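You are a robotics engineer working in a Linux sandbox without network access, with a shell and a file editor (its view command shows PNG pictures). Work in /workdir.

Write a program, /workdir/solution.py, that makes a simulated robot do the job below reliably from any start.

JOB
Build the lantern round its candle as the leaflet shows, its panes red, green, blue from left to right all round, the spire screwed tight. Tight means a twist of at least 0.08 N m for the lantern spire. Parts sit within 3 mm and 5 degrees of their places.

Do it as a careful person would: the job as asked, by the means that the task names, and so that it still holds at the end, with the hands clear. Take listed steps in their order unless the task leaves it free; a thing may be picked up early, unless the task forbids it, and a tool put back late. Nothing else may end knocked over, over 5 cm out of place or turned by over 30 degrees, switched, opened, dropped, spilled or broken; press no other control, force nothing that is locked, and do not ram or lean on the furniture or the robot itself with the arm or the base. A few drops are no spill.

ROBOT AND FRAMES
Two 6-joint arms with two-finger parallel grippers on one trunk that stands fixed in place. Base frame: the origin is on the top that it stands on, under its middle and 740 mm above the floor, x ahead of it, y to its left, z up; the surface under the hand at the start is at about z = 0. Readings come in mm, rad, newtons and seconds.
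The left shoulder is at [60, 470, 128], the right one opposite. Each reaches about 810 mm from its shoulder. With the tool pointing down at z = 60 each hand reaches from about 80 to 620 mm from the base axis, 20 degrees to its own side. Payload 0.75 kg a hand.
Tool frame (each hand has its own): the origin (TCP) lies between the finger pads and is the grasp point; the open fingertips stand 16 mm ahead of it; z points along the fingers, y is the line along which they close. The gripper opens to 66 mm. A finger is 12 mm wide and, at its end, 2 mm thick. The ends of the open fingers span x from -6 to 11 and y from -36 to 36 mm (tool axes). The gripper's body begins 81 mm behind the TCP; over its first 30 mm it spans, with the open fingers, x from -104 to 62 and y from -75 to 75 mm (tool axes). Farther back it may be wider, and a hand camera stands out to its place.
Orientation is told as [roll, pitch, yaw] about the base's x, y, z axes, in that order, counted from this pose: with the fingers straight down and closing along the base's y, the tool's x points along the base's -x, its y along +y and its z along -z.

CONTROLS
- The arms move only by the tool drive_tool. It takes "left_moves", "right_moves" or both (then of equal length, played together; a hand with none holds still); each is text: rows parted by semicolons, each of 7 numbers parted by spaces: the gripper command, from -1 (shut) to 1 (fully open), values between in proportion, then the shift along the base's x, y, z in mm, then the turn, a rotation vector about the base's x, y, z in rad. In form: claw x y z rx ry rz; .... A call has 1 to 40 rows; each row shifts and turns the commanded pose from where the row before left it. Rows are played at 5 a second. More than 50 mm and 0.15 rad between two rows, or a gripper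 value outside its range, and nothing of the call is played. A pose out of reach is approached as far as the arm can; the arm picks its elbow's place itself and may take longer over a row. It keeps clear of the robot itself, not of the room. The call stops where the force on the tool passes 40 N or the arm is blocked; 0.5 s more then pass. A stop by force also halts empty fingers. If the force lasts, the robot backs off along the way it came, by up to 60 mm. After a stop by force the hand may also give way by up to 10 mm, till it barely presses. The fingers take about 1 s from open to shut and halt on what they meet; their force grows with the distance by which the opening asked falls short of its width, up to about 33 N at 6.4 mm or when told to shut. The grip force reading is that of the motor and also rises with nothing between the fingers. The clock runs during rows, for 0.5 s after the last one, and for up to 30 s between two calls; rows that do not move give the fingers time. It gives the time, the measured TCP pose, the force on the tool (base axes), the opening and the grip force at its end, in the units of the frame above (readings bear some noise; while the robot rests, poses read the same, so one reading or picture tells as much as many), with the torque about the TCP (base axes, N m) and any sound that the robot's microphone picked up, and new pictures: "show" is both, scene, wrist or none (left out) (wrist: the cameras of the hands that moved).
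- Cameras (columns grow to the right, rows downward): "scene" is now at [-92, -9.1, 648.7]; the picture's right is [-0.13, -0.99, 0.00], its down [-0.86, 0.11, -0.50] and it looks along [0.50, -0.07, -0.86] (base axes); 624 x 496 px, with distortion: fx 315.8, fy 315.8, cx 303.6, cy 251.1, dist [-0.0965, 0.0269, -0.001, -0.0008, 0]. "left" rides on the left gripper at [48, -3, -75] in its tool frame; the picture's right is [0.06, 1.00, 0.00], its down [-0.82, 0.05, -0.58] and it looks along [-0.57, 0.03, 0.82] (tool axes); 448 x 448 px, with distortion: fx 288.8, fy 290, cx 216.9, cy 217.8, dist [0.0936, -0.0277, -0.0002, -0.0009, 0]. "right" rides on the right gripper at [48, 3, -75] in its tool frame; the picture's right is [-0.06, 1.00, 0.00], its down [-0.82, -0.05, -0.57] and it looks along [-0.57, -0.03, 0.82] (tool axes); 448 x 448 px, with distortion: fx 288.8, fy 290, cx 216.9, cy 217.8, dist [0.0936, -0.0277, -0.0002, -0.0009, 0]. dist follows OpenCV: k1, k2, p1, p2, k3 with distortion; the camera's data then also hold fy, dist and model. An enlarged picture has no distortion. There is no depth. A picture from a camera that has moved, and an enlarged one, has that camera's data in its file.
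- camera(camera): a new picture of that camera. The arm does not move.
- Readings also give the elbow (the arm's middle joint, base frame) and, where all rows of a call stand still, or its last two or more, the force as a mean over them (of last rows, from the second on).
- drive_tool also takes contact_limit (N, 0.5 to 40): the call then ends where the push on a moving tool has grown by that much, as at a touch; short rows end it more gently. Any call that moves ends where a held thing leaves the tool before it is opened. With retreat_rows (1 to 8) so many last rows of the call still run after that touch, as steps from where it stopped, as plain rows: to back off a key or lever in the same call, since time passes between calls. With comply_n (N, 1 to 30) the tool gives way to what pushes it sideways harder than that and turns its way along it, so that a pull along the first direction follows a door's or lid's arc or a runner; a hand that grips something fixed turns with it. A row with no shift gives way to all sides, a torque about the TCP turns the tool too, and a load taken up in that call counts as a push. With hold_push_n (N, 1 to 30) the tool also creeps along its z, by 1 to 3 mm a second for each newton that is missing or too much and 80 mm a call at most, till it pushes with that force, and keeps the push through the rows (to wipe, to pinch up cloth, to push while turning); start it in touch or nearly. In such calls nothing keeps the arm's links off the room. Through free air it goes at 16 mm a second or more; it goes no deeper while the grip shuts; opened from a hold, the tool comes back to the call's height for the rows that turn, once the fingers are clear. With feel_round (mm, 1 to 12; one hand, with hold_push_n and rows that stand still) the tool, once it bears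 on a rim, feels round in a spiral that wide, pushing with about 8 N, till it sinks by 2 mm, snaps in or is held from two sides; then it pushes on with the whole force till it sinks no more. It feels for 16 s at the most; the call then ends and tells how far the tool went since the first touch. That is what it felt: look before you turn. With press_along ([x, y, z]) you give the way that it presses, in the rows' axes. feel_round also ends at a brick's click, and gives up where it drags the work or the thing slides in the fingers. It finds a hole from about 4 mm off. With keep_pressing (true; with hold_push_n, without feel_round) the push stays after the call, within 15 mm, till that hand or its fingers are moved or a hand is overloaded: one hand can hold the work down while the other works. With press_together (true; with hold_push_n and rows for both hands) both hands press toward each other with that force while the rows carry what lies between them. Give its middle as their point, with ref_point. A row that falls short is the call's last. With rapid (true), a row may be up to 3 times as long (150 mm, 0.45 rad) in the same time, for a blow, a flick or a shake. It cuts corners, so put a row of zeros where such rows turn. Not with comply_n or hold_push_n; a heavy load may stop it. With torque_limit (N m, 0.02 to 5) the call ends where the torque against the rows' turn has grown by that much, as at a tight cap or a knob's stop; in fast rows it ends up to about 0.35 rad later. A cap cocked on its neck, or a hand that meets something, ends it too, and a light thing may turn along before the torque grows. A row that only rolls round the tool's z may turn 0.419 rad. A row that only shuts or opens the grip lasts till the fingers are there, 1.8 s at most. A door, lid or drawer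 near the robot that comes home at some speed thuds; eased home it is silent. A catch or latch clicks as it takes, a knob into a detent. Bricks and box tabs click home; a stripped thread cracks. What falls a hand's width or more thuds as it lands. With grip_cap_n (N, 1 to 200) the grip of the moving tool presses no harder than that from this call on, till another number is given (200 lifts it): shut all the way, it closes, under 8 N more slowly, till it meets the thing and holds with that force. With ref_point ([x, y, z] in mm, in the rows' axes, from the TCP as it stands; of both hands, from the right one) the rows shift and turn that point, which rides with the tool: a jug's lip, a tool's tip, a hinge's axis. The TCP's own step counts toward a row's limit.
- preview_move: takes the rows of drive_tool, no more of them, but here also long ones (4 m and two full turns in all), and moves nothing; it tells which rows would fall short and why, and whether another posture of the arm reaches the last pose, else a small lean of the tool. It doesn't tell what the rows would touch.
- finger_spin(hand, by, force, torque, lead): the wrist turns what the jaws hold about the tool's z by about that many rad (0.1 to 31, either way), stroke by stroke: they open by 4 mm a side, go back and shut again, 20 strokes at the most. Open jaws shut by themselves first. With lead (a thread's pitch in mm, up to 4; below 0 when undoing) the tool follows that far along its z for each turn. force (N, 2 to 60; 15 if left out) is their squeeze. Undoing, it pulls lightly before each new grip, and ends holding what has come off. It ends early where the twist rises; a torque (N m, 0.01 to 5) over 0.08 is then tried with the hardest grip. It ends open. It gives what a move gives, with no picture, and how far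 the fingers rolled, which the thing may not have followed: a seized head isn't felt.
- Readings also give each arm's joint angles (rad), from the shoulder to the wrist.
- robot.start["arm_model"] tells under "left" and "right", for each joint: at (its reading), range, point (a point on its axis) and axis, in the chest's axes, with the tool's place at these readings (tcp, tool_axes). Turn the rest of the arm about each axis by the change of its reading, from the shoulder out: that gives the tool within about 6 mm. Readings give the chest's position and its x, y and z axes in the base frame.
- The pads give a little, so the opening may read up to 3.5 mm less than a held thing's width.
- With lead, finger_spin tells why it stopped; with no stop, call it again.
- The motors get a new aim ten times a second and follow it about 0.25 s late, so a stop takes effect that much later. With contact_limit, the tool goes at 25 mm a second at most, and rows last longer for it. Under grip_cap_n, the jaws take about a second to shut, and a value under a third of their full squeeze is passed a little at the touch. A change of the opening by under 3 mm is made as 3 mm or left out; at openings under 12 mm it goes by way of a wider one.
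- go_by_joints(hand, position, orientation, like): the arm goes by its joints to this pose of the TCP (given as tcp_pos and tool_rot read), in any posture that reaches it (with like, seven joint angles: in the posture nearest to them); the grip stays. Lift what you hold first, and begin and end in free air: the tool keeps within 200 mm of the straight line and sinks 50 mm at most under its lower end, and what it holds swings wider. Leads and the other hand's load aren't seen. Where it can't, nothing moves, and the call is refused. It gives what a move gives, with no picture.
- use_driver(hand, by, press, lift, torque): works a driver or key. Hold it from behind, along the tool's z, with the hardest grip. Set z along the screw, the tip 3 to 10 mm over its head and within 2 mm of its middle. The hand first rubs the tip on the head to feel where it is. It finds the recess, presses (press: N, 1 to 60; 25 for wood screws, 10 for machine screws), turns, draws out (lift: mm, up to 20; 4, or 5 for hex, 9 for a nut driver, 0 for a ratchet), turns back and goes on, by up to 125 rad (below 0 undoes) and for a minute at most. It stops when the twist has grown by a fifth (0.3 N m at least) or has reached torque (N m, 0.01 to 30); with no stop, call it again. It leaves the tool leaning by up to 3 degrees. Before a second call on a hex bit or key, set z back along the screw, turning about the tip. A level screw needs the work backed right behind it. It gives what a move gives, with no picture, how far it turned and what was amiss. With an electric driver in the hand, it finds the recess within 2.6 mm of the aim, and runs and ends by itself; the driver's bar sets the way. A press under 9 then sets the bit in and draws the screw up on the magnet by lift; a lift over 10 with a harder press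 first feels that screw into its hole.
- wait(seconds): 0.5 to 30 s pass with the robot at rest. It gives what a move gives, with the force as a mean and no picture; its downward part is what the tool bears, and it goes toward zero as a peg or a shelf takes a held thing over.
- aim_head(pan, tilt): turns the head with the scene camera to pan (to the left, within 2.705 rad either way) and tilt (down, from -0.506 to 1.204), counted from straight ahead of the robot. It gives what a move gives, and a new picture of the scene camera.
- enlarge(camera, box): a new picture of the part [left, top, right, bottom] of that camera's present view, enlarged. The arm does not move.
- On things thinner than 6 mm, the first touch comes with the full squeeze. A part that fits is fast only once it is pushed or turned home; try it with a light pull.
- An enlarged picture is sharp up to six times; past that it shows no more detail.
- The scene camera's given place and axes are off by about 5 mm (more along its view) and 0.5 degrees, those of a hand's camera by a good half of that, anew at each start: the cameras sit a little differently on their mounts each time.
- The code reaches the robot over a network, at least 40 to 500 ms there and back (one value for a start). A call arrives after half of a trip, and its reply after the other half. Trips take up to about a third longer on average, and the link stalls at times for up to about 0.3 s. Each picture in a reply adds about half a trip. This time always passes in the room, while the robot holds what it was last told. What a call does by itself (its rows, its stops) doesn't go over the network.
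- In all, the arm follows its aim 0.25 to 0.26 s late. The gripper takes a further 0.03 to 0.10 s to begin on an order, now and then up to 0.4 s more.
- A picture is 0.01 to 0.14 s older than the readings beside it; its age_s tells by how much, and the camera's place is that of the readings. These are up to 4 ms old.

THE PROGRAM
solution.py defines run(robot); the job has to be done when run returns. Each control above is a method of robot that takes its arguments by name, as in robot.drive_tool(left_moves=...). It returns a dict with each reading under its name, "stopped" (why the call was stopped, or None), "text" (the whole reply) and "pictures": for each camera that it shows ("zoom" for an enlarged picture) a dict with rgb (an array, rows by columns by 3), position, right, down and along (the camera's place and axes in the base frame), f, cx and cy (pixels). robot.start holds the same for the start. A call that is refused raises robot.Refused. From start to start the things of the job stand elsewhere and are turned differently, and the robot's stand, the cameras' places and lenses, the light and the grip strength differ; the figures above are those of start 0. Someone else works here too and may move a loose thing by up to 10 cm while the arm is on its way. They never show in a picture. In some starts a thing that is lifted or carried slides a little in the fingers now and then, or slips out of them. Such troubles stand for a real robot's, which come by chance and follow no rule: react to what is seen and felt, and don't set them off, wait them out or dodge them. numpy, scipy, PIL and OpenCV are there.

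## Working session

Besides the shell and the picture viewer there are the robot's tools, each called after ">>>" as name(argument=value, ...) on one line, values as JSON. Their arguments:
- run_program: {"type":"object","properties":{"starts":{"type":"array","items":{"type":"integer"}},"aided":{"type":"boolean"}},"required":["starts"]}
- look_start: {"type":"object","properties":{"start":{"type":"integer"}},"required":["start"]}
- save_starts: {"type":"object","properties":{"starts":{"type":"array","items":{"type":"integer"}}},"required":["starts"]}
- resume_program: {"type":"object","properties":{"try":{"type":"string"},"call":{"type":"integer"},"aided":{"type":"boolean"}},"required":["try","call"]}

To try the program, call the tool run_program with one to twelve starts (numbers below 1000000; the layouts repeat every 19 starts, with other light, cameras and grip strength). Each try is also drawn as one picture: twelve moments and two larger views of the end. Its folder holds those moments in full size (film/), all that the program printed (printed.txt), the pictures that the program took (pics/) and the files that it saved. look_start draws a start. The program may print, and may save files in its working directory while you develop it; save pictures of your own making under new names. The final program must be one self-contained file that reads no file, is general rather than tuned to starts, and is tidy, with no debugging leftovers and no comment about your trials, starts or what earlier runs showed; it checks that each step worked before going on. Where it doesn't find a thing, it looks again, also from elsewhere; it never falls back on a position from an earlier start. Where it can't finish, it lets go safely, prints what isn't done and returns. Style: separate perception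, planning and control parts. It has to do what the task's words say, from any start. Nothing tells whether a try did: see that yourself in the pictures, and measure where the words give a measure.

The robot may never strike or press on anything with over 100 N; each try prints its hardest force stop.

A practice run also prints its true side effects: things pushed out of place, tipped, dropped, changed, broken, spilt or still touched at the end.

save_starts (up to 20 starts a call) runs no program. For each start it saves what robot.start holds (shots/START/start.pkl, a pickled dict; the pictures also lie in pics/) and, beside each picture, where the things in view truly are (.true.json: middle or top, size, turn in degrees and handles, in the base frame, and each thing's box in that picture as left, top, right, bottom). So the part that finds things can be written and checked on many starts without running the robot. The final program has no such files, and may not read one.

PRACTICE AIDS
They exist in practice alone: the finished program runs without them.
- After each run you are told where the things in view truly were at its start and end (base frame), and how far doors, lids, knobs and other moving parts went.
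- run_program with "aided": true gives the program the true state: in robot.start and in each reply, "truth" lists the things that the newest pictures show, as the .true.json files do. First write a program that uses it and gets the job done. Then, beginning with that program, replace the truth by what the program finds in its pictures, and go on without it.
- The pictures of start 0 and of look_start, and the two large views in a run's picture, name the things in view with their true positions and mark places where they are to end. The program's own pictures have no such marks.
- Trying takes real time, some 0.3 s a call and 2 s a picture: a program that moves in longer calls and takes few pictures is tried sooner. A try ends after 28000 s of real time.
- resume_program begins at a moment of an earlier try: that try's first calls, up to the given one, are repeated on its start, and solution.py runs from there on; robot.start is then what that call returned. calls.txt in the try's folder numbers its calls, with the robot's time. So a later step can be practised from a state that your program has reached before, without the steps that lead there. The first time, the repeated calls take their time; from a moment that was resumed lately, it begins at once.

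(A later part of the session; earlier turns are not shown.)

```bash
cd /workdir && cat src/d_fit.py src/e_world.py src/f_survey.py
```

```text
from b_shape import *
# =============================================================================
# Perception: fitting a model to the edges in pictures
# =============================================================================


LINEAR_LIGHT = ((np.arange(256) / 255) ** 2.2).astype(np.float32)
FAINT_EDGE, CLEAR_EDGE = 0.02, 0.08


class View:
    """A picture without distortion, and the pose of its camera in some frame."""

    def __init__(self, picture, camera=None):
        rgb = np.ascontiguousarray(picture["rgb"])
        self.f, self.cx, self.cy = picture["f"], picture["cx"], picture["cy"]
        if picture.get("dist") is not None:
            lens = np.array([[self.f, 0, self.cx], [0, picture["fy"], self.cy], [0, 0, 1]])
            plain = np.array([[self.f, 0, self.cx], [0, self.f, self.cy], [0, 0, 1]])
            maps = cv2.initUndistortRectifyMap(lens, np.asarray(picture["dist"], float), None, plain,
                                               rgb.shape[1::-1], cv2.CV_32FC1)
            rgb = cv2.remap(rgb, *maps, cv2.INTER_CUBIC, borderMode=cv2.BORDER_REPLICATE)
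        self.rgb = rgb
        self.size = np.array(rgb.shape[1::-1])
        self.light = cv2.GaussianBlur(LINEAR_LIGHT[rgb], (0, 0), 0.7)
        self.place(reported_camera(picture) if camera is None else camera)

    def place(self, camera):
        self.camera = camera
        self.eye = camera[:3, 3]

    def project(self, points):
        local = (np.asarray(points, float) - self.eye) @ self.camera[:3, :3]
        return local[..., :2] / np.maximum(local[..., 2:], 1.0) * self.f + (self.cx, self.cy)

    def rays(self, pixels):
        flat = (np.asarray(pixels, float) - (self.cx, self.cy)) / self.f
        return unit(np.concatenate([flat, np.ones_like(flat[..., :1])], -1)) @ self.camera[:3, :3].T

    def at_height(self, pixels, z):
        rays = self.rays(pixels)
        return self.eye + rays * (z - self.eye[2]) / rays[..., 2:]

    def contains(self, pixels, border=3):
        return ((pixels >= border) & (pixels <= self.size - 1 - border)).all(-1)

    def sample(self, pixels):
        pixels = pixels.astype(np.float32)
        return cv2.remap(self.light, pixels[..., 0], pixels[..., 1], cv2.INTER_LINEAR,
                         borderMode=cv2.BORDER_REPLICATE)


def reported_camera(picture):
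    axes = np.array([picture["right"], picture["down"], picture["along"]], float).T
    return pose(picture["position"], Rotation.from_matrix(axes).as_matrix())


def frame(lens, camera, points, border):
    """The part of a camera's picture that holds the points and a border in mm; all of it without points."""
    size = np.array(lens["rgb"].shape[1::-1])
    if points is None:
        return (0, 0, *size)
    local = apply(inverse(camera), points)
    depth = np.maximum(local[:, 2:], 20.0)
    flat = np.clip(local[:, :2] / depth, -1.2, 1.2)
    pixels = flat * (1 + lens["dist"][0] * (flat ** 2).sum(1, keepdims=True)) * lens["f"] + (lens["cx"], lens["cy"])
    pad = border * lens["f"] / depth
    low, high = np.clip((pixels - pad).min(0), 0, size), np.clip((pixels + pad).max(0), 0, size)
    side = np.minimum(np.maximum(high - low, max(size.min() / 6, 0.6 * (high - low).max())), size)
    low = np.clip((low + high - side) / 2, 0, size - side)
    return (*low, *(low + side))


class Outline:
    """The edges of a shape that a view shows, and the steps of colour found near them."""

    def __init__(self, view, shape, where, screens=()):
        self.view = view
        eye = apply(inverse(where), view.eye)
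        points, tangents, weights = shape.edges(eye)
        placed = apply(where, points)
        pixels = view.project(placed)
        along = view.project(apply(where, points + 0.1 * tangents)) - pixels
        scale = view.f / np.linalg.norm(placed - view.eye, axis=1)
        keep = view.contains(pixels) & (np.linalg.norm(along, axis=1) > 0.015 * scale)
        keep[keep] = ~shape.hides(eye, points[keep], -0.12)
        for screen, screen_pose, margin in screens:
            local = inverse(screen_pose)
            keep[keep] = ~screen.hides(apply(local, view.eye), apply(local, placed[keep]), margin)
        self.keep = keep
        self.points, self.weights = points[keep], weights[keep]
        self.pixels, self.scale = pixels[keep], scale[keep]
        self.along = unit(along[keep])
        self.normals = self.along[:, ::-1] * (1, -1)

    def search(self, reach):
        """Keeps the clearest few steps of colour within reach pixels of each edge point."""
        reach = int(np.clip(np.ceil(reach), 2, 40))
        across = np.arange(-reach - 2, reach + 3)
        line = self.pixels[:, None] + across[None, :, None] * self.normals[:, None]
        colours = sum(self.view.sample(line + side * self.along[:, None]) for side in (-1.5, 0, 1.5)) / 3
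        slope = np.linalg.norm(colours[:, 2:] - colours[:, :-2], axis=2) / 2
        before, middle, after = slope[:, :-2], slope[:, 1:-1], slope[:, 2:]
        contrast = middle / (colours[:, 2:-2].max(2) + 0.03)
        peaks = np.where((middle >= before) & (middle > after), contrast, 0)
        best = np.argsort(-peaks, axis=1)[:, :4]
        before, middle, after, peaks = (np.take_along_axis(a, best, 1) for a in (before, middle, after, peaks))
        fine = 0.5 * (before - after) / np.minimum(before - 2 * middle + after, -1e-9)
        self.offsets = best - reach + np.clip(fine, -0.5, 0.5)
        self.strength = np.clip((peaks - FAINT_EDGE) / (CLEAR_EDGE - FAINT_EDGE), 0, 1)

    def match(self, where, tolerance):
        """Residuals in pixels, their trust (0 to 1) and their derivatives by a step of the pose."""
        view = self.view
        placed = apply(where, self.points)
        moved = ((view.project(placed) - self.pixels) * self.normals).sum(1)
        gaps = self.offsets - moved[:, None]
        trust = self.strength * np.clip(1 - (gaps / tolerance) ** 2, 0, 1) ** 2
        best = trust.argmax(1)[:, None]
        local = (placed - view.eye) @ view.camera[:3, :3]
        depthwise = -(self.normals * local[:, :2]).sum(1) / local[:, 2]
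        by_shift = np.c_[self.normals, depthwise] * (view.f / local[:, 2:]) @ view.camera[:3, :3].T
        jacobian = np.c_[by_shift, np.cross(placed - where[:3, 3], by_shift)]
        return np.take_along_axis(gaps, best, 1)[:, 0], np.take_along_axis(trust, best, 1)[:, 0], jacobian


class Fit:
    """A fitted pose, with the share and the number of edge points that bear it out."""

    def __init__(self, where, support, count, information):
        self.pose, self.support, self.count, self.information = where, support, count, information


def spread(shift_mm, turn_rad, axes=np.eye(3)):
    """The information matrix of a pose with these standard deviations along and about the axes."""
    out = np.zeros((6, 6))
    for k, sigma in ((0, shift_mm), (3, turn_rad)):
        out[k:k + 3, k:k + 3] = axes @ np.diag(np.broadcast_to(sigma, 3) ** -2.0) @ axes.T
    return out


def fit(views, shape, guess, prior, reach, screens=(), anchor=None):
    """Refines a pose whose edges lie within reach mm of those in the views."""
    where = guess
    anchor = guess if anchor is None else anchor
    result = Fit(guess, 0.0, 0, prior)
    for stage in (reach, 0.5 * reach, 0.2 * reach, 0.0):
        outlines = [o for o in (Outline(v, shape, where, screens) for v in views) if len(o.points)]
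        if not outlines:
            return result
        tolerances = [max(1.5, stage * np.median(o.scale)) for o in outlines]
        for outline, tolerance in zip(outlines, tolerances):
            outline.search(tolerance)
        for _ in range(4):
            information, pull = prior.copy(), prior @ difference(anchor, where)
            agree = total = count = 0.0
            for outline, tolerance in zip(outlines, tolerances):
                gaps, trust, jacobian = outline.match(where, tolerance)
                weights = trust * outline.weights / (0.5 * tolerance) ** 2
                information += jacobian.T @ (jacobian * weights[:, None])
                pull += jacobian.T @ (weights * gaps)
                agree += outline.weights @ (trust > 0.15)
                total += outline.weights.sum()
                count += (trust > 0.15).sum()
            where = nudged(where, np.linalg.solve(information, pull))
        result = Fit(where, agree / total, int(count), information)
    return result


class EdgeMaps:
    """For each of twelve directions, how clearly each cell of a shrunk view lies on an edge with that normal."""

    def __init__(self, view, where, grain):
        self.shrink = max(1.0, grain * view.f / np.linalg.norm(where - view.eye))
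        small = cv2.resize(view.rgb, None, fx=1 / self.shrink, fy=1 / self.shrink, interpolation=cv2.INTER_AREA)
        small = cv2.GaussianBlur(small.astype(np.float32), (0, 0), 0.6)
        gx, gy = (cv2.Sobel(small, cv2.CV_32F, *order) / 8 for order in ((1, 0), (0, 1)))
        xx, yy, xy = (gx * gx).sum(2), (gy * gy).sum(2), (gx * gy).sum(2)
        normal = 0.5 * np.arctan2(2 * xy, xx - yy)
        clear = np.clip(np.sqrt(xx + yy) / (small.max(2) + 60) / 0.05 - 0.2, 0, 1)
        maps = [clear * (np.cos(normal - np.float32(k * np.pi / 12)) ** 8 - 0.3) for k in range(12)]
        self.maps = np.array([cv2.GaussianBlur(m, (0, 0), 0.7) for m in maps])

    def cells(self, pixels):
        return np.round((pixels + 0.5) / self.shrink - 0.5).astype(int)

    @staticmethod
    def directions(outline):
        return np.round(np.arctan2(outline.normals[:, 1], outline.normals[:, 0]) * 12 / np.pi).astype(int) % 12


def best_guesses(view, shape, guesses, reach, screens=(), grain=1.0, count=1, normal=EZ):
    """Slides each guess by up to reach mm in a plane; gives those that meet the most edges."""
    edges = EdgeMaps(view, apply(guesses[0], shape.points.mean(0)), grain)
    steps = int(np.ceil(reach / grain))
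    steps = min(steps, int(np.ceil(reach * view.f / np.linalg.norm(guesses[0][:3, 3] - view.eye) / edges.shrink)) + 1)
    maps = np.pad(edges.maps, ((0, 0), (steps + 2,) * 2, (steps + 2,) * 2))
    side = 2 * steps + 1
    ranked = []
    for guess in guesses:
        outline = Outline(view, shape, guess, screens)
        if len(outline.points) < 10:
            continue
        score = np.zeros((side, side), np.float32)
        for (column, row), k, weight in zip(edges.cells(outline.pixels) + 2, edges.directions(outline), outline.weights):
            score += weight * maps[k, row:row + side, column:column + side]
        row, column = np.unravel_index(score.argmax(), score.shape)
        middle = apply(guess, outline.points.mean(0)) - view.eye
        ray = view.rays(view.project(view.eye + middle) + edges.shrink * np.array([column - steps, row - steps]))
        slid = pose(ray * (middle @ normal) / (ray @ normal) - middle) @ guess
        ranked.append((score.max() / (outline.weights.sum() + 10), slid))
    ranked.sort(key=lambda entry: -entry[0])
    return [where for _, where in ranked[:count]] or guesses[:1]


def best_shifts(view, shape, guesses, shifts, screens, count):
    """Of all guesses with all shifts, some that meet the most edges and are not alike."""
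    edges = EdgeMaps(view, apply(guesses[0], shape.points.mean(0)), 0.6)
    maps = np.pad(edges.maps, ((0, 0), (1, 1), (1, 1)))
    ranked = []
    for guess in guesses:
        outline = Outline(view, shape, guess, screens)
        cells = edges.cells(view.project(apply(guess, outline.points) + shifts[:, None])) + 1
        cells = np.clip(cells, 0, np.array(maps.shape[:0:-1]) - 1)
        scores = maps[edges.directions(outline), cells[..., 1], cells[..., 0]] @ outline.weights
        ranked += [(scores[k] / (outline.weights.sum() + 10), pose(shifts[k]) @ guess) for k in np.argsort(-scores)[:8]]
    chosen = []
    for _, where in sorted(ranked, key=lambda entry: -entry[0]):
        if all(np.abs(apply(where, shape.bounds) - apply(other, shape.bounds)).max() > 2.5 for other in chosen):
            chosen.append(where)
            if len(chosen) == count:
                break
    return chosen
from c_parts import *
from d_fit import *
# =============================================================================
# Perception: what is known about the things on the table
# =============================================================================

PANE_COLOURS = ("red", "green", "blue")
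ROUND, SURE = 12, 0.5
SWAY = np.array([1, 1, 1, 50, 50, 50])


class Trouble(Exception):
    """A step did not work."""


class Thing:
    """Its pose is kept relative to what carries it: a rack, the foot, a hand or nothing."""

    def __init__(self, name, shape, symmetry, colour):
        self.name, self.shape, self.symmetry, self.colour = name, shape, symmetry, colour
        self.holder, self.local = None, None

    @property
    def known(self):
        return self.local is not None and getattr(self.holder, "known", True)

    @property
    def pose(self):
        return self.local if self.holder is None else self.holder.pose @ self.local

    @property
    def centre(self):
        """The middle of its axis, in its own frame."""
        return EZ * self.shape.bounds[:, 2].mean()

    @property
    def middle(self):
        return apply(self.pose, self.centre)

    @property
    def lying(self):
        return lean(self.pose) > 45 * DEG

    def resting(self, place, yaw, tipped=0.0):
        """Its pose on the table with its middle over the place, tipped by that angle towards yaw."""
        turned = turn(EZ, yaw)
        if tipped:
            turned = turned @ turn(EY, tipped) @ turn(EZ, np.pi / 2 if self.name == "pane" else 0.0)
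        middle = apply(turned, self.centre)
        return shift(*(place[:2] - middle[:2]), -apply(turned, self.shape.corners)[:, 2].min()) @ turned

    def put(self, where, holder=None):
        self.holder, self.local = holder, where if holder is None else inverse(holder.pose) @ where

    def likes(self, where):
        """The poses in which the thing looks the same as in the given one."""
        return [where @ turn(EZ, angle) for angle in np.arange(self.symmetry) * 2 * np.pi / self.symmetry]


class World:
    def __init__(self):
        self.foot = Thing("foot", FOOT, 6, "warm")
        self.candle = Thing("candle", CANDLE, ROUND, "white")
        self.posts = [Thing("post", POST, 3, "warm") for _ in range(6)]
        self.panes = [Thing("pane", PANE, 2, colour) for colour in 2 * PANE_COLOURS]
        self.roof = Thing("roof", ROOF, 6, "warm")
        self.spire = Thing("spire", SPIRE, ROUND, "warm")
        self.post_rack = Thing("post rack", POST_RACK, 2, "warm")
        self.pane_rack = Thing("pane rack", PANE_RACK, 2, "warm")
        self.leaflet = Thing("leaflet", LEAFLET, 1, "white")
        self.things = [self.foot, self.candle, *self.posts, *self.panes, self.roof, self.spire,
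                       self.post_rack, self.pane_rack, self.leaflet]
        for rack, parts, places in ((self.post_rack, self.posts, POST_PLACES), (self.pane_rack, self.panes, PANE_PLACES)):
            for part, place in zip(parts, places):
                part.holder, part.local = rack, place

    def known(self, without=()):
        return [thing for thing in self.things if thing.known and thing not in without]

    def load_of(self, holder):
        return [thing for thing in self.things if thing.holder is holder and thing.local is not None]

    def assembly(self, base):
        """The shape of a thing together with all that stands in it."""
        load = self.load_of(base)
        if not load:
            return base.shape
        shape = Shape()
        shape.include(base.shape, np.eye(4))
        for thing in load:
            shape.include(thing.shape, thing.local, 0.3)
        return shape

    def screens(self, thing):
        """What may hide the thing and its load."""
        return [(STAND, np.eye(4), 3.0)] + [(other.shape, other.pose, 0.0 if other is thing.holder else 1.0)
                                            for other in self.known([thing, *self.load_of(thing)])]


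def best_fit(view, shape, guesses, reach, prior, screens):
    """The best fit of a resting thing that lies within reach mm of one of the guesses."""
    grain = np.clip(np.ptp(shape.bounds, axis=0)[:2].max() / 100, 0.5, 3.0)
    guesses = best_guesses(view, shape, guesses, reach, screens, grain, count=min(4, 1 + len(guesses) // 3))
    fits = [fit([view], shape, guess, prior, 2 * grain + 0.08 * reach, screens) for guess in guesses]
    best = max(fits, key=lambda found: found.support)
    return fit([view], shape, best.pose, prior, 1.5 * grain, screens, anchor=guesses[fits.index(best)])


def find_near(view, world, thing, screens, reach, turned, prior):
    """The best fit of a resting thing that may be off by reach mm and turned by that many degrees."""
    axis = pose(thing.middle)
    yaws = np.arange(-(turned // 5), turned // 5 + 1) * 5 if thing.lying or thing.symmetry in (2, 6) else [0]
    rolls = np.arange(-60, 60, 12) if thing.name == "post" and turned else [0]
    guesses = [axis @ turn(EZ, yaw * DEG) @ inverse(axis) @ thing.pose @ turn(EZ, roll * DEG)
               for yaw in yaws for roll in rolls]
    return best_fit(view, world.assembly(thing), guesses, reach, prior, world.screens(thing) + screens)


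def find_in_hand(view, part, arm, screens=()):
    """The best fit of a held part, which may have slid along the pads or turned between them."""
    tool, screens = arm.pose, [arm.fingers(), *screens]
    pad = tool @ pose(PAD)
    prior = spread((3, 1.0, 4), (0.015, 0.08, 0.015 if part.name == "pane" else 0.1), tool[:3, :3])
    pivoted = [pad @ turn(EY, angle * DEG) @ inverse(pad) @ part.pose for angle in np.arange(-15, 16, 1.5)]
    slides = np.array([(x, 0, z) for x in np.arange(-9, 10, 1.5) for z in np.arange(-12, 28, 1.5)]) @ tool[:3, :3].T
    guesses = [part.pose, *best_shifts(view, part.shape, pivoted, slides, screens, 8)]
    fits = [fit([view], part.shape, guess, prior, 1.5, screens) for guess in guesses]
    best = max(fits, key=lambda found: found.support - 0.002 * np.linalg.norm(difference(found.pose, part.pose) * SWAY))
    return fit([view], part.shape, best.pose, prior, 1.0, screens)
from e_world import *
from scipy.optimize import linear_sum_assignment
from devhooks import *  # dev
# =============================================================================
# Perception: searching the table
# =============================================================================

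TABLE = np.array([[-110, -640], [640, 640]])
HUES = {"warm": (38, 20, 0.37), "red": (-4, 18, 0.3), "green": (130, 50, 0.22), "blue": (228, 35, 0.25)}
TIPPINGS = {"candle": (0, 90), "post": (90,), "pane": (90,), "spire": (90, 0, 116.6)}
MID_GREY = np.full(3, 128.0)
ON_TABLE = spread((30, 30, 3), (0.01, 0.01, 0.3))


def on_table(points):
    return ((points[..., :2] > TABLE[0]) & (points[..., :2] < TABLE[1])).all(-1)


def table_colour(view):
    """The most common colour on the part of the table that the view shows."""
    rows, columns = np.mgrid[0:view.size[1]:6, 0:view.size[0]:6]
    pixels = np.stack([columns, rows], -1)
    colours = view.rgb[rows, columns][on_table(view.at_height(pixels, 0)) & (view.rays(pixels)[..., 2] < 0)].astype(float)
    plain = colours[(np.ptp(colours, axis=1) < 0.3 * colours.max(1)) & (colours.max(1) > 75)]
    return np.median(plain, axis=0) if len(plain) else MID_GREY


def coloured(view, colour, grey):
    """Which pixels have this colour, with the table's colour taken as grey."""
    balanced = cv2.GaussianBlur(view.rgb.astype(np.float32), (0, 0), 0.8) / grey.astype(np.float32)
    hue, saturation, value = cv2.split(cv2.cvtColor(balanced, cv2.COLOR_RGB2HSV))
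    if colour == "white":
        return (saturation < 0.22) & (value > 1.22)
    middle, width, least = HUES[colour]
    return (np.abs(wrap(hue - middle, 360)) < width) & (saturation > least) & (value > 0.3)


def silhouette(view, shape, where):
    mask = np.zeros(view.size[::-1], np.uint8)
    for _, _, _, corners in shape.solids:
        pixels = np.clip(view.project(apply(where, corners)), -5000, 5000)
        cv2.fillConvexPoly(mask, cv2.convexHull(np.round(pixels).astype(np.int32)), 1)
    return mask


def likely_places(view, world, thing, grey, count=5):
    """Where the view shows patches of the thing's colour that no known thing accounts for."""
    mask = coloured(view, thing.colour, grey).astype(np.float32)
    scale = view.f / np.linalg.norm(view.at_height(view.size / 2, 0) - view.eye)
    margin = np.ones((1 + 2 * int(4 * scale + 0.5),) * 2, np.uint8)
    for other in world.known([thing, *world.load_of(thing)]):
        if other.colour == thing.colour or other is world.leaflet:
            mask[cv2.dilate(silhouette(view, other.shape, other.pose), margin) > 0] = 0
    rows, columns = np.indices(mask.shape)
    places = view.at_height(np.stack([columns, rows], -1), min(thing.centre[2], 0.4 * thing.shape.bounds[1, 0] + 20))
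    mask *= on_table(places)
    size = scale * np.sqrt(np.prod(np.sort(np.ptp(thing.shape.bounds, axis=0))[1:]))
    density = cv2.GaussianBlur(mask, (0, 0), size / 4) - 0.7 * cv2.GaussianBlur(mask, (0, 0), size / 1.5)
    found = []
    while len(found) < count and density.max() > 0.06:
        row, column = np.unravel_index(density.argmax(), density.shape)
        found.append(places[row, column])
        density[np.hypot(rows - row, columns - column) < 0.8 * size] = 0
    return found


def resting_poses(thing, place):
    """The ways in which the thing may rest there."""
    poses = []
    for tipped in TIPPINGS.get(thing.name, (0,)):
        span = 360 if tipped else 90 if thing.name == "leaflet" else 360 // thing.symmetry
        yaws = [0] if not tipped and thing.symmetry == ROUND else range(-span // 2, span // 2, 10)
        poses += [thing.resting(place, yaw * DEG, tipped * DEG) for yaw in yaws]
    return poses


def search(look, world, thing, screens=()):
    """The thing's pose, if the camera that look(points, border) works can find it on the table."""
    view, shape = look(), world.assembly(thing)
    grey, screens = table_colour(view), world.screens(thing) + list(screens)
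    size = np.ptp(shape.bounds, axis=0).max()

    def examine(view, guesses, reach):
        found = best_fit(view, shape, guesses, reach, ON_TABLE, screens)
        inside = silhouette(view, thing.shape, found.pose) > 0
        share = coloured(view, thing.colour, grey)[inside].mean() if inside.any() else 0.0
        return found.support * min(1.0, share / 0.45), found

    rough = [examine(view, resting_poses(thing, place), 0.3 * size) for place in likely_places(view, world, thing, grey)]
    for rank, (_, found) in enumerate(sorted(rough, key=lambda entry: -entry[0])[:3]):
        close = look(apply(found.pose, shape.corners), 20)
        guesses = [found.pose] if size > 130 else resting_poses(thing, apply(found.pose, thing.centre))
        score, found = examine(close, guesses, 18)
        show(close, shape, found, f"search {thing.name} {rank} {score:.2f} {np.array([r[0] for r in rough])}")  # dev
        if score > SURE:
            return found.pose
    return None


def pane_colour(view, pane):
    inside = silhouette(view, pane.shape, pane.pose) > 0
    return max(PANE_COLOURS, key=lambda colour: coloured(view, colour, MID_GREY)[inside].sum())


def sort_panes(view, world):
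    """Notes which of the panes in the rack has which colour."""
    masks = {colour: coloured(view, colour, MID_GREY) for colour in PANE_COLOURS}
    panes = world.load_of(world.pane_rack)
    spots = np.array([(x, 0, z) for x in range(-22, 23, 4) for z in range(50, 93, 3)], float)
    shares = []
    for pane in panes:
        points = apply(pane.pose, spots)
        seen = view.contains(view.project(points))
        for shape, where, _ in world.screens(pane):
            seen &= ~shape.hides(apply(inverse(where), view.eye), apply(inverse(where), points), 1.0)
        columns, rows = np.round(view.project(points[seen])).astype(int).T
        shares.append([masks[other.colour][rows, columns].sum() / (seen.sum() + 5) for other in panes])
    places = [pane.local for pane in panes]
    for k, place in zip(linear_sum_assignment(shares, maximize=True)[1], places):
        panes[k].local = place
    log("pane shares", np.sort(shares, axis=1)[:, [-1, -3]].T)  # dev
```

```bash
cd /workdir && cat src/g_kin.py src/h_arm.py src/i_calibration.py src/j_planner.py
```

```text
from a_geometry import *
# =============================================================================
# Control: the arms' kinematics
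# =============================================================================

JOINTS = [0, 1, 3, 4, 5, 6]
LEVER = np.array([1, 1, 1, 200, 200, 200.0])


def tool_pose(position, angles):
    return pose(position, Rotation.from_euler("xyz", angles).as_matrix() @ FINGERS_DOWN)


class Chain:
    """The six joints of one arm: waist, shoulder, elbow and a wrist whose three axes meet."""

    def __init__(self, start, side):
        model = start["arm_model"][side]
        chest = pose(start["chest position"], np.array(start["chest axes"], float).T)
        self.limits = np.array(model["range"])[JOINTS]
        self.points = apply(chest, np.array(model["point"])[JOINTS])
        self.axes = unit(np.array(model["axis"])[JOINTS]) @ chest[:3, :3].T
        self.tool = chest @ pose(model["tcp"], Rotation.from_matrix(np.array(model["tool_axes"]).T).as_matrix())
        self.tool, self.points, self.axes = self.frames(-np.array(model["at"])[JOINTS])
        self.shoulder = self.points[1]
        self.wrist_in_tool = apply(inverse(self.tool), self.points[4])

    def frames(self, q):
        """The tool's pose, and a point on the axis and the axis of each joint."""
        moved = np.eye(4)
        points, axes = [], []
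        for point, axis, angle in zip(self.points, self.axes, q):
            points.append(apply(moved, point))
            axes.append(moved[:3, :3] @ axis)
            about = rotation(axis * angle)
            moved = moved @ pose(point - about @ point, about)
        return moved @ self.tool, np.array(points), np.array(axes)

    def forward(self, q):
        return self.frames(q)[0]

    def jacobian(self, q):
        tool, points, axes = self.frames(q)
        return np.vstack([np.cross(axes, tool[:3, 3] - points).T, axes.T])

    def step(self, q, error):
        """The change of the joint angles that moves the tool by a small error."""
        jacobian = self.jacobian(q) * LEVER[:, None]
        return np.linalg.solve(jacobian.T @ jacobian + np.eye(6), jacobian.T @ (error * LEVER))

    def stretch(self, tool):
        """How far the wrist is from the shoulder."""
        return np.linalg.norm(apply(tool, self.wrist_in_tool) - self.shoulder)

    def solve(self, tool):
        """The joint angles for a pose, with the elbow up and the wrist bent forward; or None."""
        upper, fore = self.points[2] - self.shoulder, self.points[4] - self.points[2]
        wrist = apply(tool, self.wrist_in_tool) - self.shoulder
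        a, b, c = np.linalg.norm([upper, fore, wrist], axis=1)
        if not abs(a - b) < c < a + b:
            return None
        upper_rise = np.arctan2(wrist[2], np.hypot(*wrist[:2])) + np.arccos((a * a + c * c - b * b) / (2 * a * c))
        fore_rise = upper_rise - np.arccos((c * c - a * a - b * b) / (2 * a * b))
        q0 = heading(wrist) * np.sign(self.axes[0][2])
        q1 = np.arctan2(upper[2], upper[0]) - upper_rise
        q2 = np.arctan2(fore[2], fore[0]) - fore_rise - q1
        frame = np.c_[self.axes[3], self.axes[4], np.cross(self.axes[3], self.axes[4])]
        forearm = rotation(self.axes[0] * q0) @ rotation(self.axes[1] * (q1 + q2))
        m = frame.T @ forearm.T @ tool[:3, :3] @ self.tool[:3, :3].T @ frame
        return np.array([q0, q1, q2, np.arctan2(m[1, 0], -m[2, 0]),
                         np.arccos(np.clip(m[0, 0], -1, 1)), np.arctan2(m[0, 1], m[0, 2])])
from g_kin import *
from f_survey import *
from devhooks import *  # dev
# =============================================================================
# Control: moving one arm
# =============================================================================

FULL_OPENING = 66.0
CAMERA_MOUNTS = {"left": pose((47.86, -2.63, -74.92), rotation((-0.4903, -0.4616, 1.4599))),
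                 "right": pose((47.65, 2.9, -75.71), rotation((-0.4692, -0.498, 1.5744)))}
USUAL_LAGS = np.array([[-4, -35, -19, -4, -4.5, -5.5], [3, 0, -2, 3, 5, 4.5]]) * 1e-3
ROW_SHIFT, ROW_TURN, ROW_ROLL, ROWS_PER_CALL = 49.0, 0.148, 0.35, 40


class Link:
    """The robot and its newest readings."""

    def __init__(self, robot):
        self.robot = robot
        self.readings = dict(robot.start)

    def call(self, name, **arguments):
        try:
            reply = getattr(self.robot, name)(**arguments)
        except self.robot.Refused as refusal:
            raise Trouble(f"{name} was refused: {refusal}")
        self.readings.update(reply)
        return reply

    def picture(self, camera, box=None):
        if box is None:
            return self.call("camera", camera=camera)["pictures"][camera]
        return self.call("enlarge", camera=camera, box=[int(round(v)) for v in box])["pictures"]["zoom"]


class Head:
    def __init__(self, link):
        self.link = link
        self.lens = link.readings["pictures"]["scene"]

    def aim(self, pan, tilt):
        self.lens = self.link.call("aim_head", pan=pan, tilt=tilt)["pictures"]["scene"]

    def look(self, points=None, border=0.0):
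        """The picture taken when the head was aimed, or a new one enlarged round the given points."""
        if points is None:
            return View(self.lens)
        return View(self.link.picture("scene", frame(self.lens, reported_camera(self.lens), points, border)))


def eased(length, fastest, slowest):
    """The fractions of a way that are done after each row, with gentle steps at both ends."""
    first, last = [], []
    step = slowest
    while sum(first) + sum(last) < length:
        last.append(step)
        if sum(first) + sum(last) < length:
            first.append(min(fastest, 2 * step))
        step = min(fastest, 2 * step)
    steps = np.array(first + last[::-1] or [1.0])
    return np.cumsum(steps) / steps.sum()


class Arm:
    """One arm. Joint angles are in terms of the readings; tool poses are the true ones.

    Friction and weight keep a joint behind its aim, by an amount that depends on the way it turns.
    Aims lead by that much, and the amounts are learned from where the joints come to rest.
    """

    def __init__(self, link, side):
        self.link, self.side = link, side
        self.chain = Chain(link.readings, side)
        self.lens = link.readings["pictures"][side]
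        self.offsets = np.zeros(6)
        self.mount = CAMERA_MOUNTS[side]
        self.lags, self.samples = USUAL_LAGS.copy(), np.full((2, 6), 2)
        self.claw = 1.0
        self.aim = None

    def reading(self, name):
        return np.array(self.link.readings[f"{self.side}_{name}"], float)

    @property
    def q(self):
        """The joint angles, refined by the tool's pose, which is read more finely."""
        q = self.reading("joint angles")[JOINTS]
        error = difference(tool_pose(self.reading("tcp_pos"), self.reading("tool_rot")), self.chain.forward(q))
        return q + self.chain.step(q, error)

    @property
    def width(self):
        return float(self.reading("width"))

    @property
    def pose(self):
        return self.tool_at(self.q)

    def tool_at(self, q):
        return self.chain.forward(q + self.offsets)

    def joints_for(self, tool):
        q = self.chain.solve(tool)
        if q is None:
            raise Trouble(f"the {self.side} arm cannot reach a pose")
        q += self.chain.step(q, difference(tool, self.chain.forward(q)))
        return q - self.offsets

    def burden(self, q):
        """How much the lag of each joint exceeds the usual one; the shoulder's grows with the reach."""
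        reach = np.linalg.norm((self.chain.forward(q)[:3, 3] - self.chain.shoulder)[:2])
        return np.array([1, max(reach, 150) / 400, 1, 1, 1, 1])

    def aim_for(self, q, sense=0.0):
        """The aim that leaves the joints at q, when each turns in the given sense (-1, 0 or 1)."""
        return q + self.burden(q) * (self.lags[0] * (1 - sense) + self.lags[1] * (1 + sense)) / 2

    def regain_aim(self):
        """Sets the commanded pose, which the robot does not report, to a known one."""
        aim = self.aim_for(self.q)
        goal = self.chain.forward(aim)
        angles = Rotation.from_matrix(goal[:3, :3] @ FINGERS_DOWN).as_euler("xyz")
        self.link.call("go_by_joints", hand=self.side, position=goal[:3, 3].tolist(), orientation=angles.tolist(),
                       like=np.insert(aim, 2, 0.0).tolist())
        self.aim = aim

    def play(self, aims, **options):
        """Sends joint aims, one a row. Tells whether all of them were played."""
        if self.aim is None:
            self.regain_aim()
        rows, before = [], self.aim
        for aim in aims:
            step = difference(self.chain.forward(aim), self.chain.forward(before))
            count = 1 + int(max(np.linalg.norm(step[:3]) / ROW_SHIFT, np.linalg.norm(step[3:]) / ROW_TURN))
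            rows += [" ".join(f"{v:.6f}" for v in (self.claw, *step / count))] * count
            before = aim
        self.aim = None
        for k in range(0, len(rows), ROWS_PER_CALL):
            reply = self.link.call("drive_tool", **{f"{self.side}_moves": ";".join(rows[k:k + ROWS_PER_CALL])}, **options)
            if reply["stopped"] or "reach" in reply["text"]:
                return False
        self.aim = before
        return True

    def follow(self, path, free=True, **options):
        """Takes the joints through the path, one entry a row. Tells whether all of it was played."""
        if self.aim is None:
            self.regain_aim()
        path = np.vstack([self.q, path])
        steps = np.diff(path, axis=0)
        moving = np.ptp(path, axis=0) > 0.002
        sense, aims = np.zeros(6), []
        for q, step in zip(path, np.vstack([steps, np.zeros(6)])):
            sense = np.where(moving & (np.abs(step) > 1e-4), np.sign(step), sense)
            aims.append(self.aim_for(q, sense))
        played = self.play(aims, **options)
        lag_log(self, path, aims, sense, free and played)  # dev
        if played and free:
            turned = ((path[-1] - path[-6:]) * sense).max(0) > 0.012
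            sampled = np.array([sense < 0, sense > 0]) & turned
            self.samples = np.minimum(self.samples + sampled, 10)
            self.lags += sampled * np.clip(path[-1] - self.q, -0.015, 0.015) / self.burden(path[-1]) / self.samples
        return played

    def line(self, goal, point=(0, 0, 0), fastest=30.0, slowest=3.0, start=None):
        """The joint path on which a point of the tool goes straight to where it is at the goal."""
        start = (self.pose if start is None else start) @ pose(point)
        step = difference(goal @ pose(point), start)
        path = np.array([self.joints_for(nudged(start, done * step) @ inverse(pose(point)))
                         for done in eased(np.linalg.norm(step * LEVER), fastest, slowest)])
        return np.unwrap(np.vstack([self.q, path]), axis=0)[1:]

    def arrive(self, path):
        """Follows a path through free air and checks that the arm got to its end."""
        if not self.follow(path) or np.abs(self.q - path[-1]).max() > 0.06:
            raise Trouble(f"the {self.side} arm was held up ({self.link.readings['stopped']})")

    def move(self, goal, **pace):
        self.arrive(self.line(goal, **pace))

    def travel(self, q, goal):
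        """How far the tool goes on the straight way in joint space, with turns counted as shifts."""
        samples = [self.chain.forward(q + s * (goal - q)) for s in np.linspace(0, 1, 7)]
        steps = np.array([difference(b, a) for a, b in zip(samples, samples[1:])])
        return 6 * max(np.linalg.norm(steps[:, :3], axis=1).max(), 310 * np.linalg.norm(steps[:, 3:], axis=1).max())

    def swing(self, corners):
        """Goes straight in joint space to each of the given postures in turn."""
        legs = zip([self.q, *corners], corners)
        self.arrive(np.vstack([a + eased(self.travel(a, b), 43.0, 6.0 if b is corners[-1] else 15.0)[:, None] * (b - a)
                               for a, b in legs]))

    def roll(self, angle, **options):
        """Turns the hand about its own axis. Tells whether it turned all the way."""
        if self.aim is None:
            self.regain_aim()
        aim, self.aim = self.aim, None
        count = 1 + int(abs(angle) / ROW_ROLL)
        row = " ".join(f"{v:.6f}" for v in (self.claw, 0, 0, 0, *self.chain.forward(aim)[:3, 2] * angle / count))
        reply = self.link.call("drive_tool", **{f"{self.side}_moves": ";".join([row] * count)}, **options)
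        if not reply["stopped"] and "reach" not in reply["text"]:
            self.aim = aim + (0, 0, 0, 0, 0, angle)
        return self.aim is not None

    def spin_tight(self, torque, lead):
        """Screws on with the wrist's own strokes. Gives the twist that stopped them, or zero."""
        reply = self.link.call("finger_spin", hand=self.side, by=8.0, torque=torque, lead=lead)
        self.aim, self.claw = None, 1.0
        log("finger_spin", reply["stopped"], reply["fingers rolled"], reply["strokes"], reply.get("sound"))  # dev
        twist = re.search(r"(\d+\.\d+) N m", reply["stopped"] or "")
        return float(twist.group(1)) if twist else 0.0

    def open_to(self, width, **options):
        self.claw = 2 * min(width, FULL_OPENING) / FULL_OPENING - 1
        if self.aim is None:
            self.regain_aim()
        self.play([self.aim], **options)

    def look(self, points=None, border=0.0):
        """A picture from the hand's camera, enlarged round the given points and a border in mm."""
        camera = self.pose @ self.mount
        return View(self.link.picture(self.side, frame(self.lens, camera, points, border)), camera)

    def fingers(self, margin=1.0):
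        return gripper_shape(self.width), self.pose, margin
from h_arm import *
from scipy.optimize import least_squares
# =============================================================================
# Perception: where the hand and its camera truly are
# =============================================================================


def camera_mount(view, width):
    """The camera's pose in the tool's frame, from a view of the fingers placed at the nominal one."""
    fingers = gripper_shape(width)
    fingers.solids = []
    guesses = best_guesses(view, fingers, [np.eye(4)], 8, grain=0.6, normal=view.camera[:3, 2])
    found = fit([view], fingers, guesses[0], spread(2.5, 0.003), 4, anchor=np.eye(4))
    return inverse(found.pose) @ view.camera, found.support


def joint_offsets(arm, sightings, foot):
    """The offsets of the joint readings with which all sightings of the foot agree.

    A sighting holds the readings and the foot's pose in the camera's frame.
    Also gives the foot's pose and the worst misfit in mm.
    """
    def foot_pose(x):
        return nudged(foot, np.r_[x[6:8], 0, 0, 0, x[8]])

    def misfits(x):
        return np.array([difference(arm.chain.forward(q + x[:6]) @ arm.mount @ seen, foot_pose(x)) * LEVER
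                         for q, seen in sightings])

    doubt = np.array([0.02, 0.02, 0.03, 0.04, 0.04, 0.06, 6.0, 6.0, 0.03])
    x = least_squares(lambda x: np.r_[misfits(x).ravel() / 0.6, x / doubt], np.zeros(9), x_scale=doubt).x
    return x[:6], foot_pose(x), np.abs(misfits(x)).max()
from h_arm import *
# =============================================================================
# Planning: postures, clearance and routes
# =============================================================================

LONGEST_STRETCH, EASY_STRETCH = 594.0, 520.0
TRAVEL_GAP = 25.0
PALM_BOXES = [((-35, -76, -110), (30, 76, -70)), ((30, -12, -97), (62, 12, -68)),
              ((-120, -30, -145), (-30, 30, -90)), ((-40, -40, -235), (40, 40, -110))]
FINGER_SECTIONS = [(6, 16, -5, 10, 6.5), (-5, 6, -9.5, 12.5, 11), (-15, -5, -13, 14.5, 15.5),
                   (-28, -15, -17.5, 17, 20), (-42, -28, -22.5, 20.5, 25.5), (-70, -42, -30, 29, 30)]
LINK_RADIUS = 45.0
LIFTS = [(0, 0), (-0.1, 0), (-0.22, 0), (-0.4, 0.1), (-0.7, 0.4)]


def hand_boxes(width):
    """The gripper at this opening, as low and high corners of boxes in the tool's frame."""
    fingers = [((x0, y, z0), (x1, y + thick, z1)) for z0, z1, x0, x1, thick in FINGER_SECTIONS
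               for y in (width / 2, -width / 2 - thick)]
    return np.array(PALM_BOXES + fingers, float)


def box_gap(points, radii, boxes):
    """The least distance between balls and boxes that lie along the axes."""
    beyond = np.abs(points[:, None] - boxes.mean(1)) - np.ptp(boxes, axis=1) / 2
    distance = np.linalg.norm(np.maximum(beyond, 0), axis=2) + np.minimum(beyond.max(2), 0)
    return (distance.T - radii).min(initial=1000.0)


class Planner:
    """Plans for one arm among the things as they are known now."""

    def __init__(self, world, arm, other, ignore=()):
        self.arm, self.load = arm, world.load_of(arm)
        self.postures = {}
        skins = [STAND.skin] + [apply(t.pose, t.shape.skin) for t in world.known([*ignore, *self.load])]
        hand = Shape()
        for low, high in hand_boxes(other.width):
            hand.box(low, high, weight=0)
        skins.append(apply(other.pose, hand.skin))
        joints = other.chain.frames(other.q + other.offsets)[1]
        links = np.vstack([np.linspace(joints[a], joints[b], 10) for a, b in ((1, 2), (2, 4))])
        self.points = np.vstack(skins + [links])
        self.radii = np.r_[np.zeros(len(self.points) - len(links)), np.full(len(links), LINK_RADIUS)]
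        self.foreign = np.linalg.norm(self.points[:, :2] - arm.chain.shoulder[:2], axis=1) > 112

    def posture(self, tool):
        """The strain of reaching a pose (infinite if it cannot be done) and the joint angles."""
        key = tool.tobytes()
        if key not in self.postures:
            chain = self.arm.chain
            stretch, q = chain.stretch(tool), chain.solve(tool)
            strain = np.inf
            if q is not None and stretch <= LONGEST_STRETCH:
                q = q - self.arm.offsets
                room = np.minimum(q - chain.limits[:, 0], chain.limits[:, 1] - q)
                if room.min() > 0.08 and q[4] > 0.35:
                    strain = ((max(0.0, stretch - EASY_STRETCH) / 45) ** 3 + 0.5 * q[3] ** 2
                              + 25 * (np.maximum(0.35 - room, 0) ** 2).sum() + 4 * max(0.0, 0.9 - q[4]) ** 2)
            self.postures[key] = strain, q
        return self.postures[key]

    def gap(self, q, width, load=()):
        """The least distance of arm, hand and load from all else; the fingertips may come near the table."""
        tool, joints, _ = self.arm.chain.frames(q + self.arm.offsets)
        boxes = hand_boxes(width)
        near = np.linalg.norm(self.points - apply(tool, (0, 0, -70)), axis=1) < 250
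        points, radii = apply(inverse(tool), self.points[near]), self.radii[near]
        lowest = tool[2, 3] + np.minimum(*(boxes * tool[2, :3]).transpose(1, 0, 2)).sum(1)
        gaps = [box_gap(points, radii, boxes), lowest[:len(PALM_BOXES)].min(), 2 * lowest.min() + 8]
        for thing in load:
            gaps.append(box_gap(apply(inverse(thing.local), points), radii, thing.shape.bounds[None]))
            gaps.append(apply(tool @ thing.local, thing.shape.corners)[:, 2].min())
        for a, b in ((1, 2), (2, 4)):
            offsets, link = self.points[self.foreign] - joints[a], joints[b] - joints[a]
            along = np.clip(offsets @ link / (link @ link), 0, 1)
            distance = np.linalg.norm(offsets - along[:, None] * link, axis=1)
            gaps.append((distance - self.radii[self.foreign]).min() - LINK_RADIUS)
        return min(gaps)

    def choose(self, options, width, least_gap=3.0, load=()):
        """Of options (cost, tool poses, result), the result of the cheapest that is reachable and clear.

        Also gives its cost, which is infinite if there is none.
        """
        ranked, now = [], self.arm.q
        for cost, tools, result in options:
            strains, postures = zip(*(self.posture(tool) for tool in tools))
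            if max(strains) < np.inf:
                ranked.append((cost + 2 * np.mean(strains) + 0.12 * np.abs(postures[0] - now).sum(), postures, result))
        best, gaps = (None, np.inf), {}
        for cost, postures, result in sorted(ranked, key=lambda entry: entry[0]):
            if cost >= best[1]:
                break
            for q in postures:
                if id(q) not in gaps:
                    gaps[id(q)] = self.gap(q, width, load)
                if gaps[id(q)] < least_gap:
                    break
            else:
                cost += 0.03 * max(0.0, least_gap + 9 - min(gaps[id(q)] for q in postures)) ** 2
                best = min(best, (result, cost), key=lambda entry: entry[1])
        return best

    def route(self, goal):
        """The corners of a clear way in joint space; the arm rises at both ends as far as need be."""
        arm, start = self.arm, self.arm.q
        ends = [(arm.tool_at(q)[:3, 3], self.gap(q, arm.width, self.load)) for q in (start, goal)]

        def shortfall(a, b):
            worst = 0.0
            for q in np.linspace(a, b, 3 + int(arm.travel(a, b) / 22)):
                place = arm.tool_at(q)[:3, 3]
                wanted = min(TRAVEL_GAP, *(min(gap, 14.0) - 2 + 0.12 * np.linalg.norm(place - end) for end, gap in ends))
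                worst = max(worst, wanted - self.gap(q, arm.width, self.load))
            return worst

        def raised(q, lift):
            limits = arm.chain.limits
            return np.clip(q + (0, *lift, 0, 0, 0), limits[:, 0] + 0.05, limits[:, 1] - 0.05) if any(lift) else q

        pairs = sorted(((a, b) for a in LIFTS for b in LIFTS), key=lambda pair: -pair[0][0] - pair[1][0])
        legs, best = {}, (np.inf, None)
        for a, b in pairs:
            corners = [start, raised(start, a), raised(goal, b), goal]
            worst = 0.0
            for key, k in ((("up", a), 0), (("down", b), 2), ((a, b), 1)):
                if key not in legs and worst < best[0]:
                    legs[key] = shortfall(corners[k], corners[k + 1])
                worst = max(worst, legs.get(key, 0.0))
            if worst < best[0]:
                best = worst, [q for before, q in zip(corners, corners[1:]) if q is not before]
            if worst == 0:
                break
        if best[0] > 12:
            raise Trouble(f"the {arm.side} arm has no clear way")
        return best[1]
```

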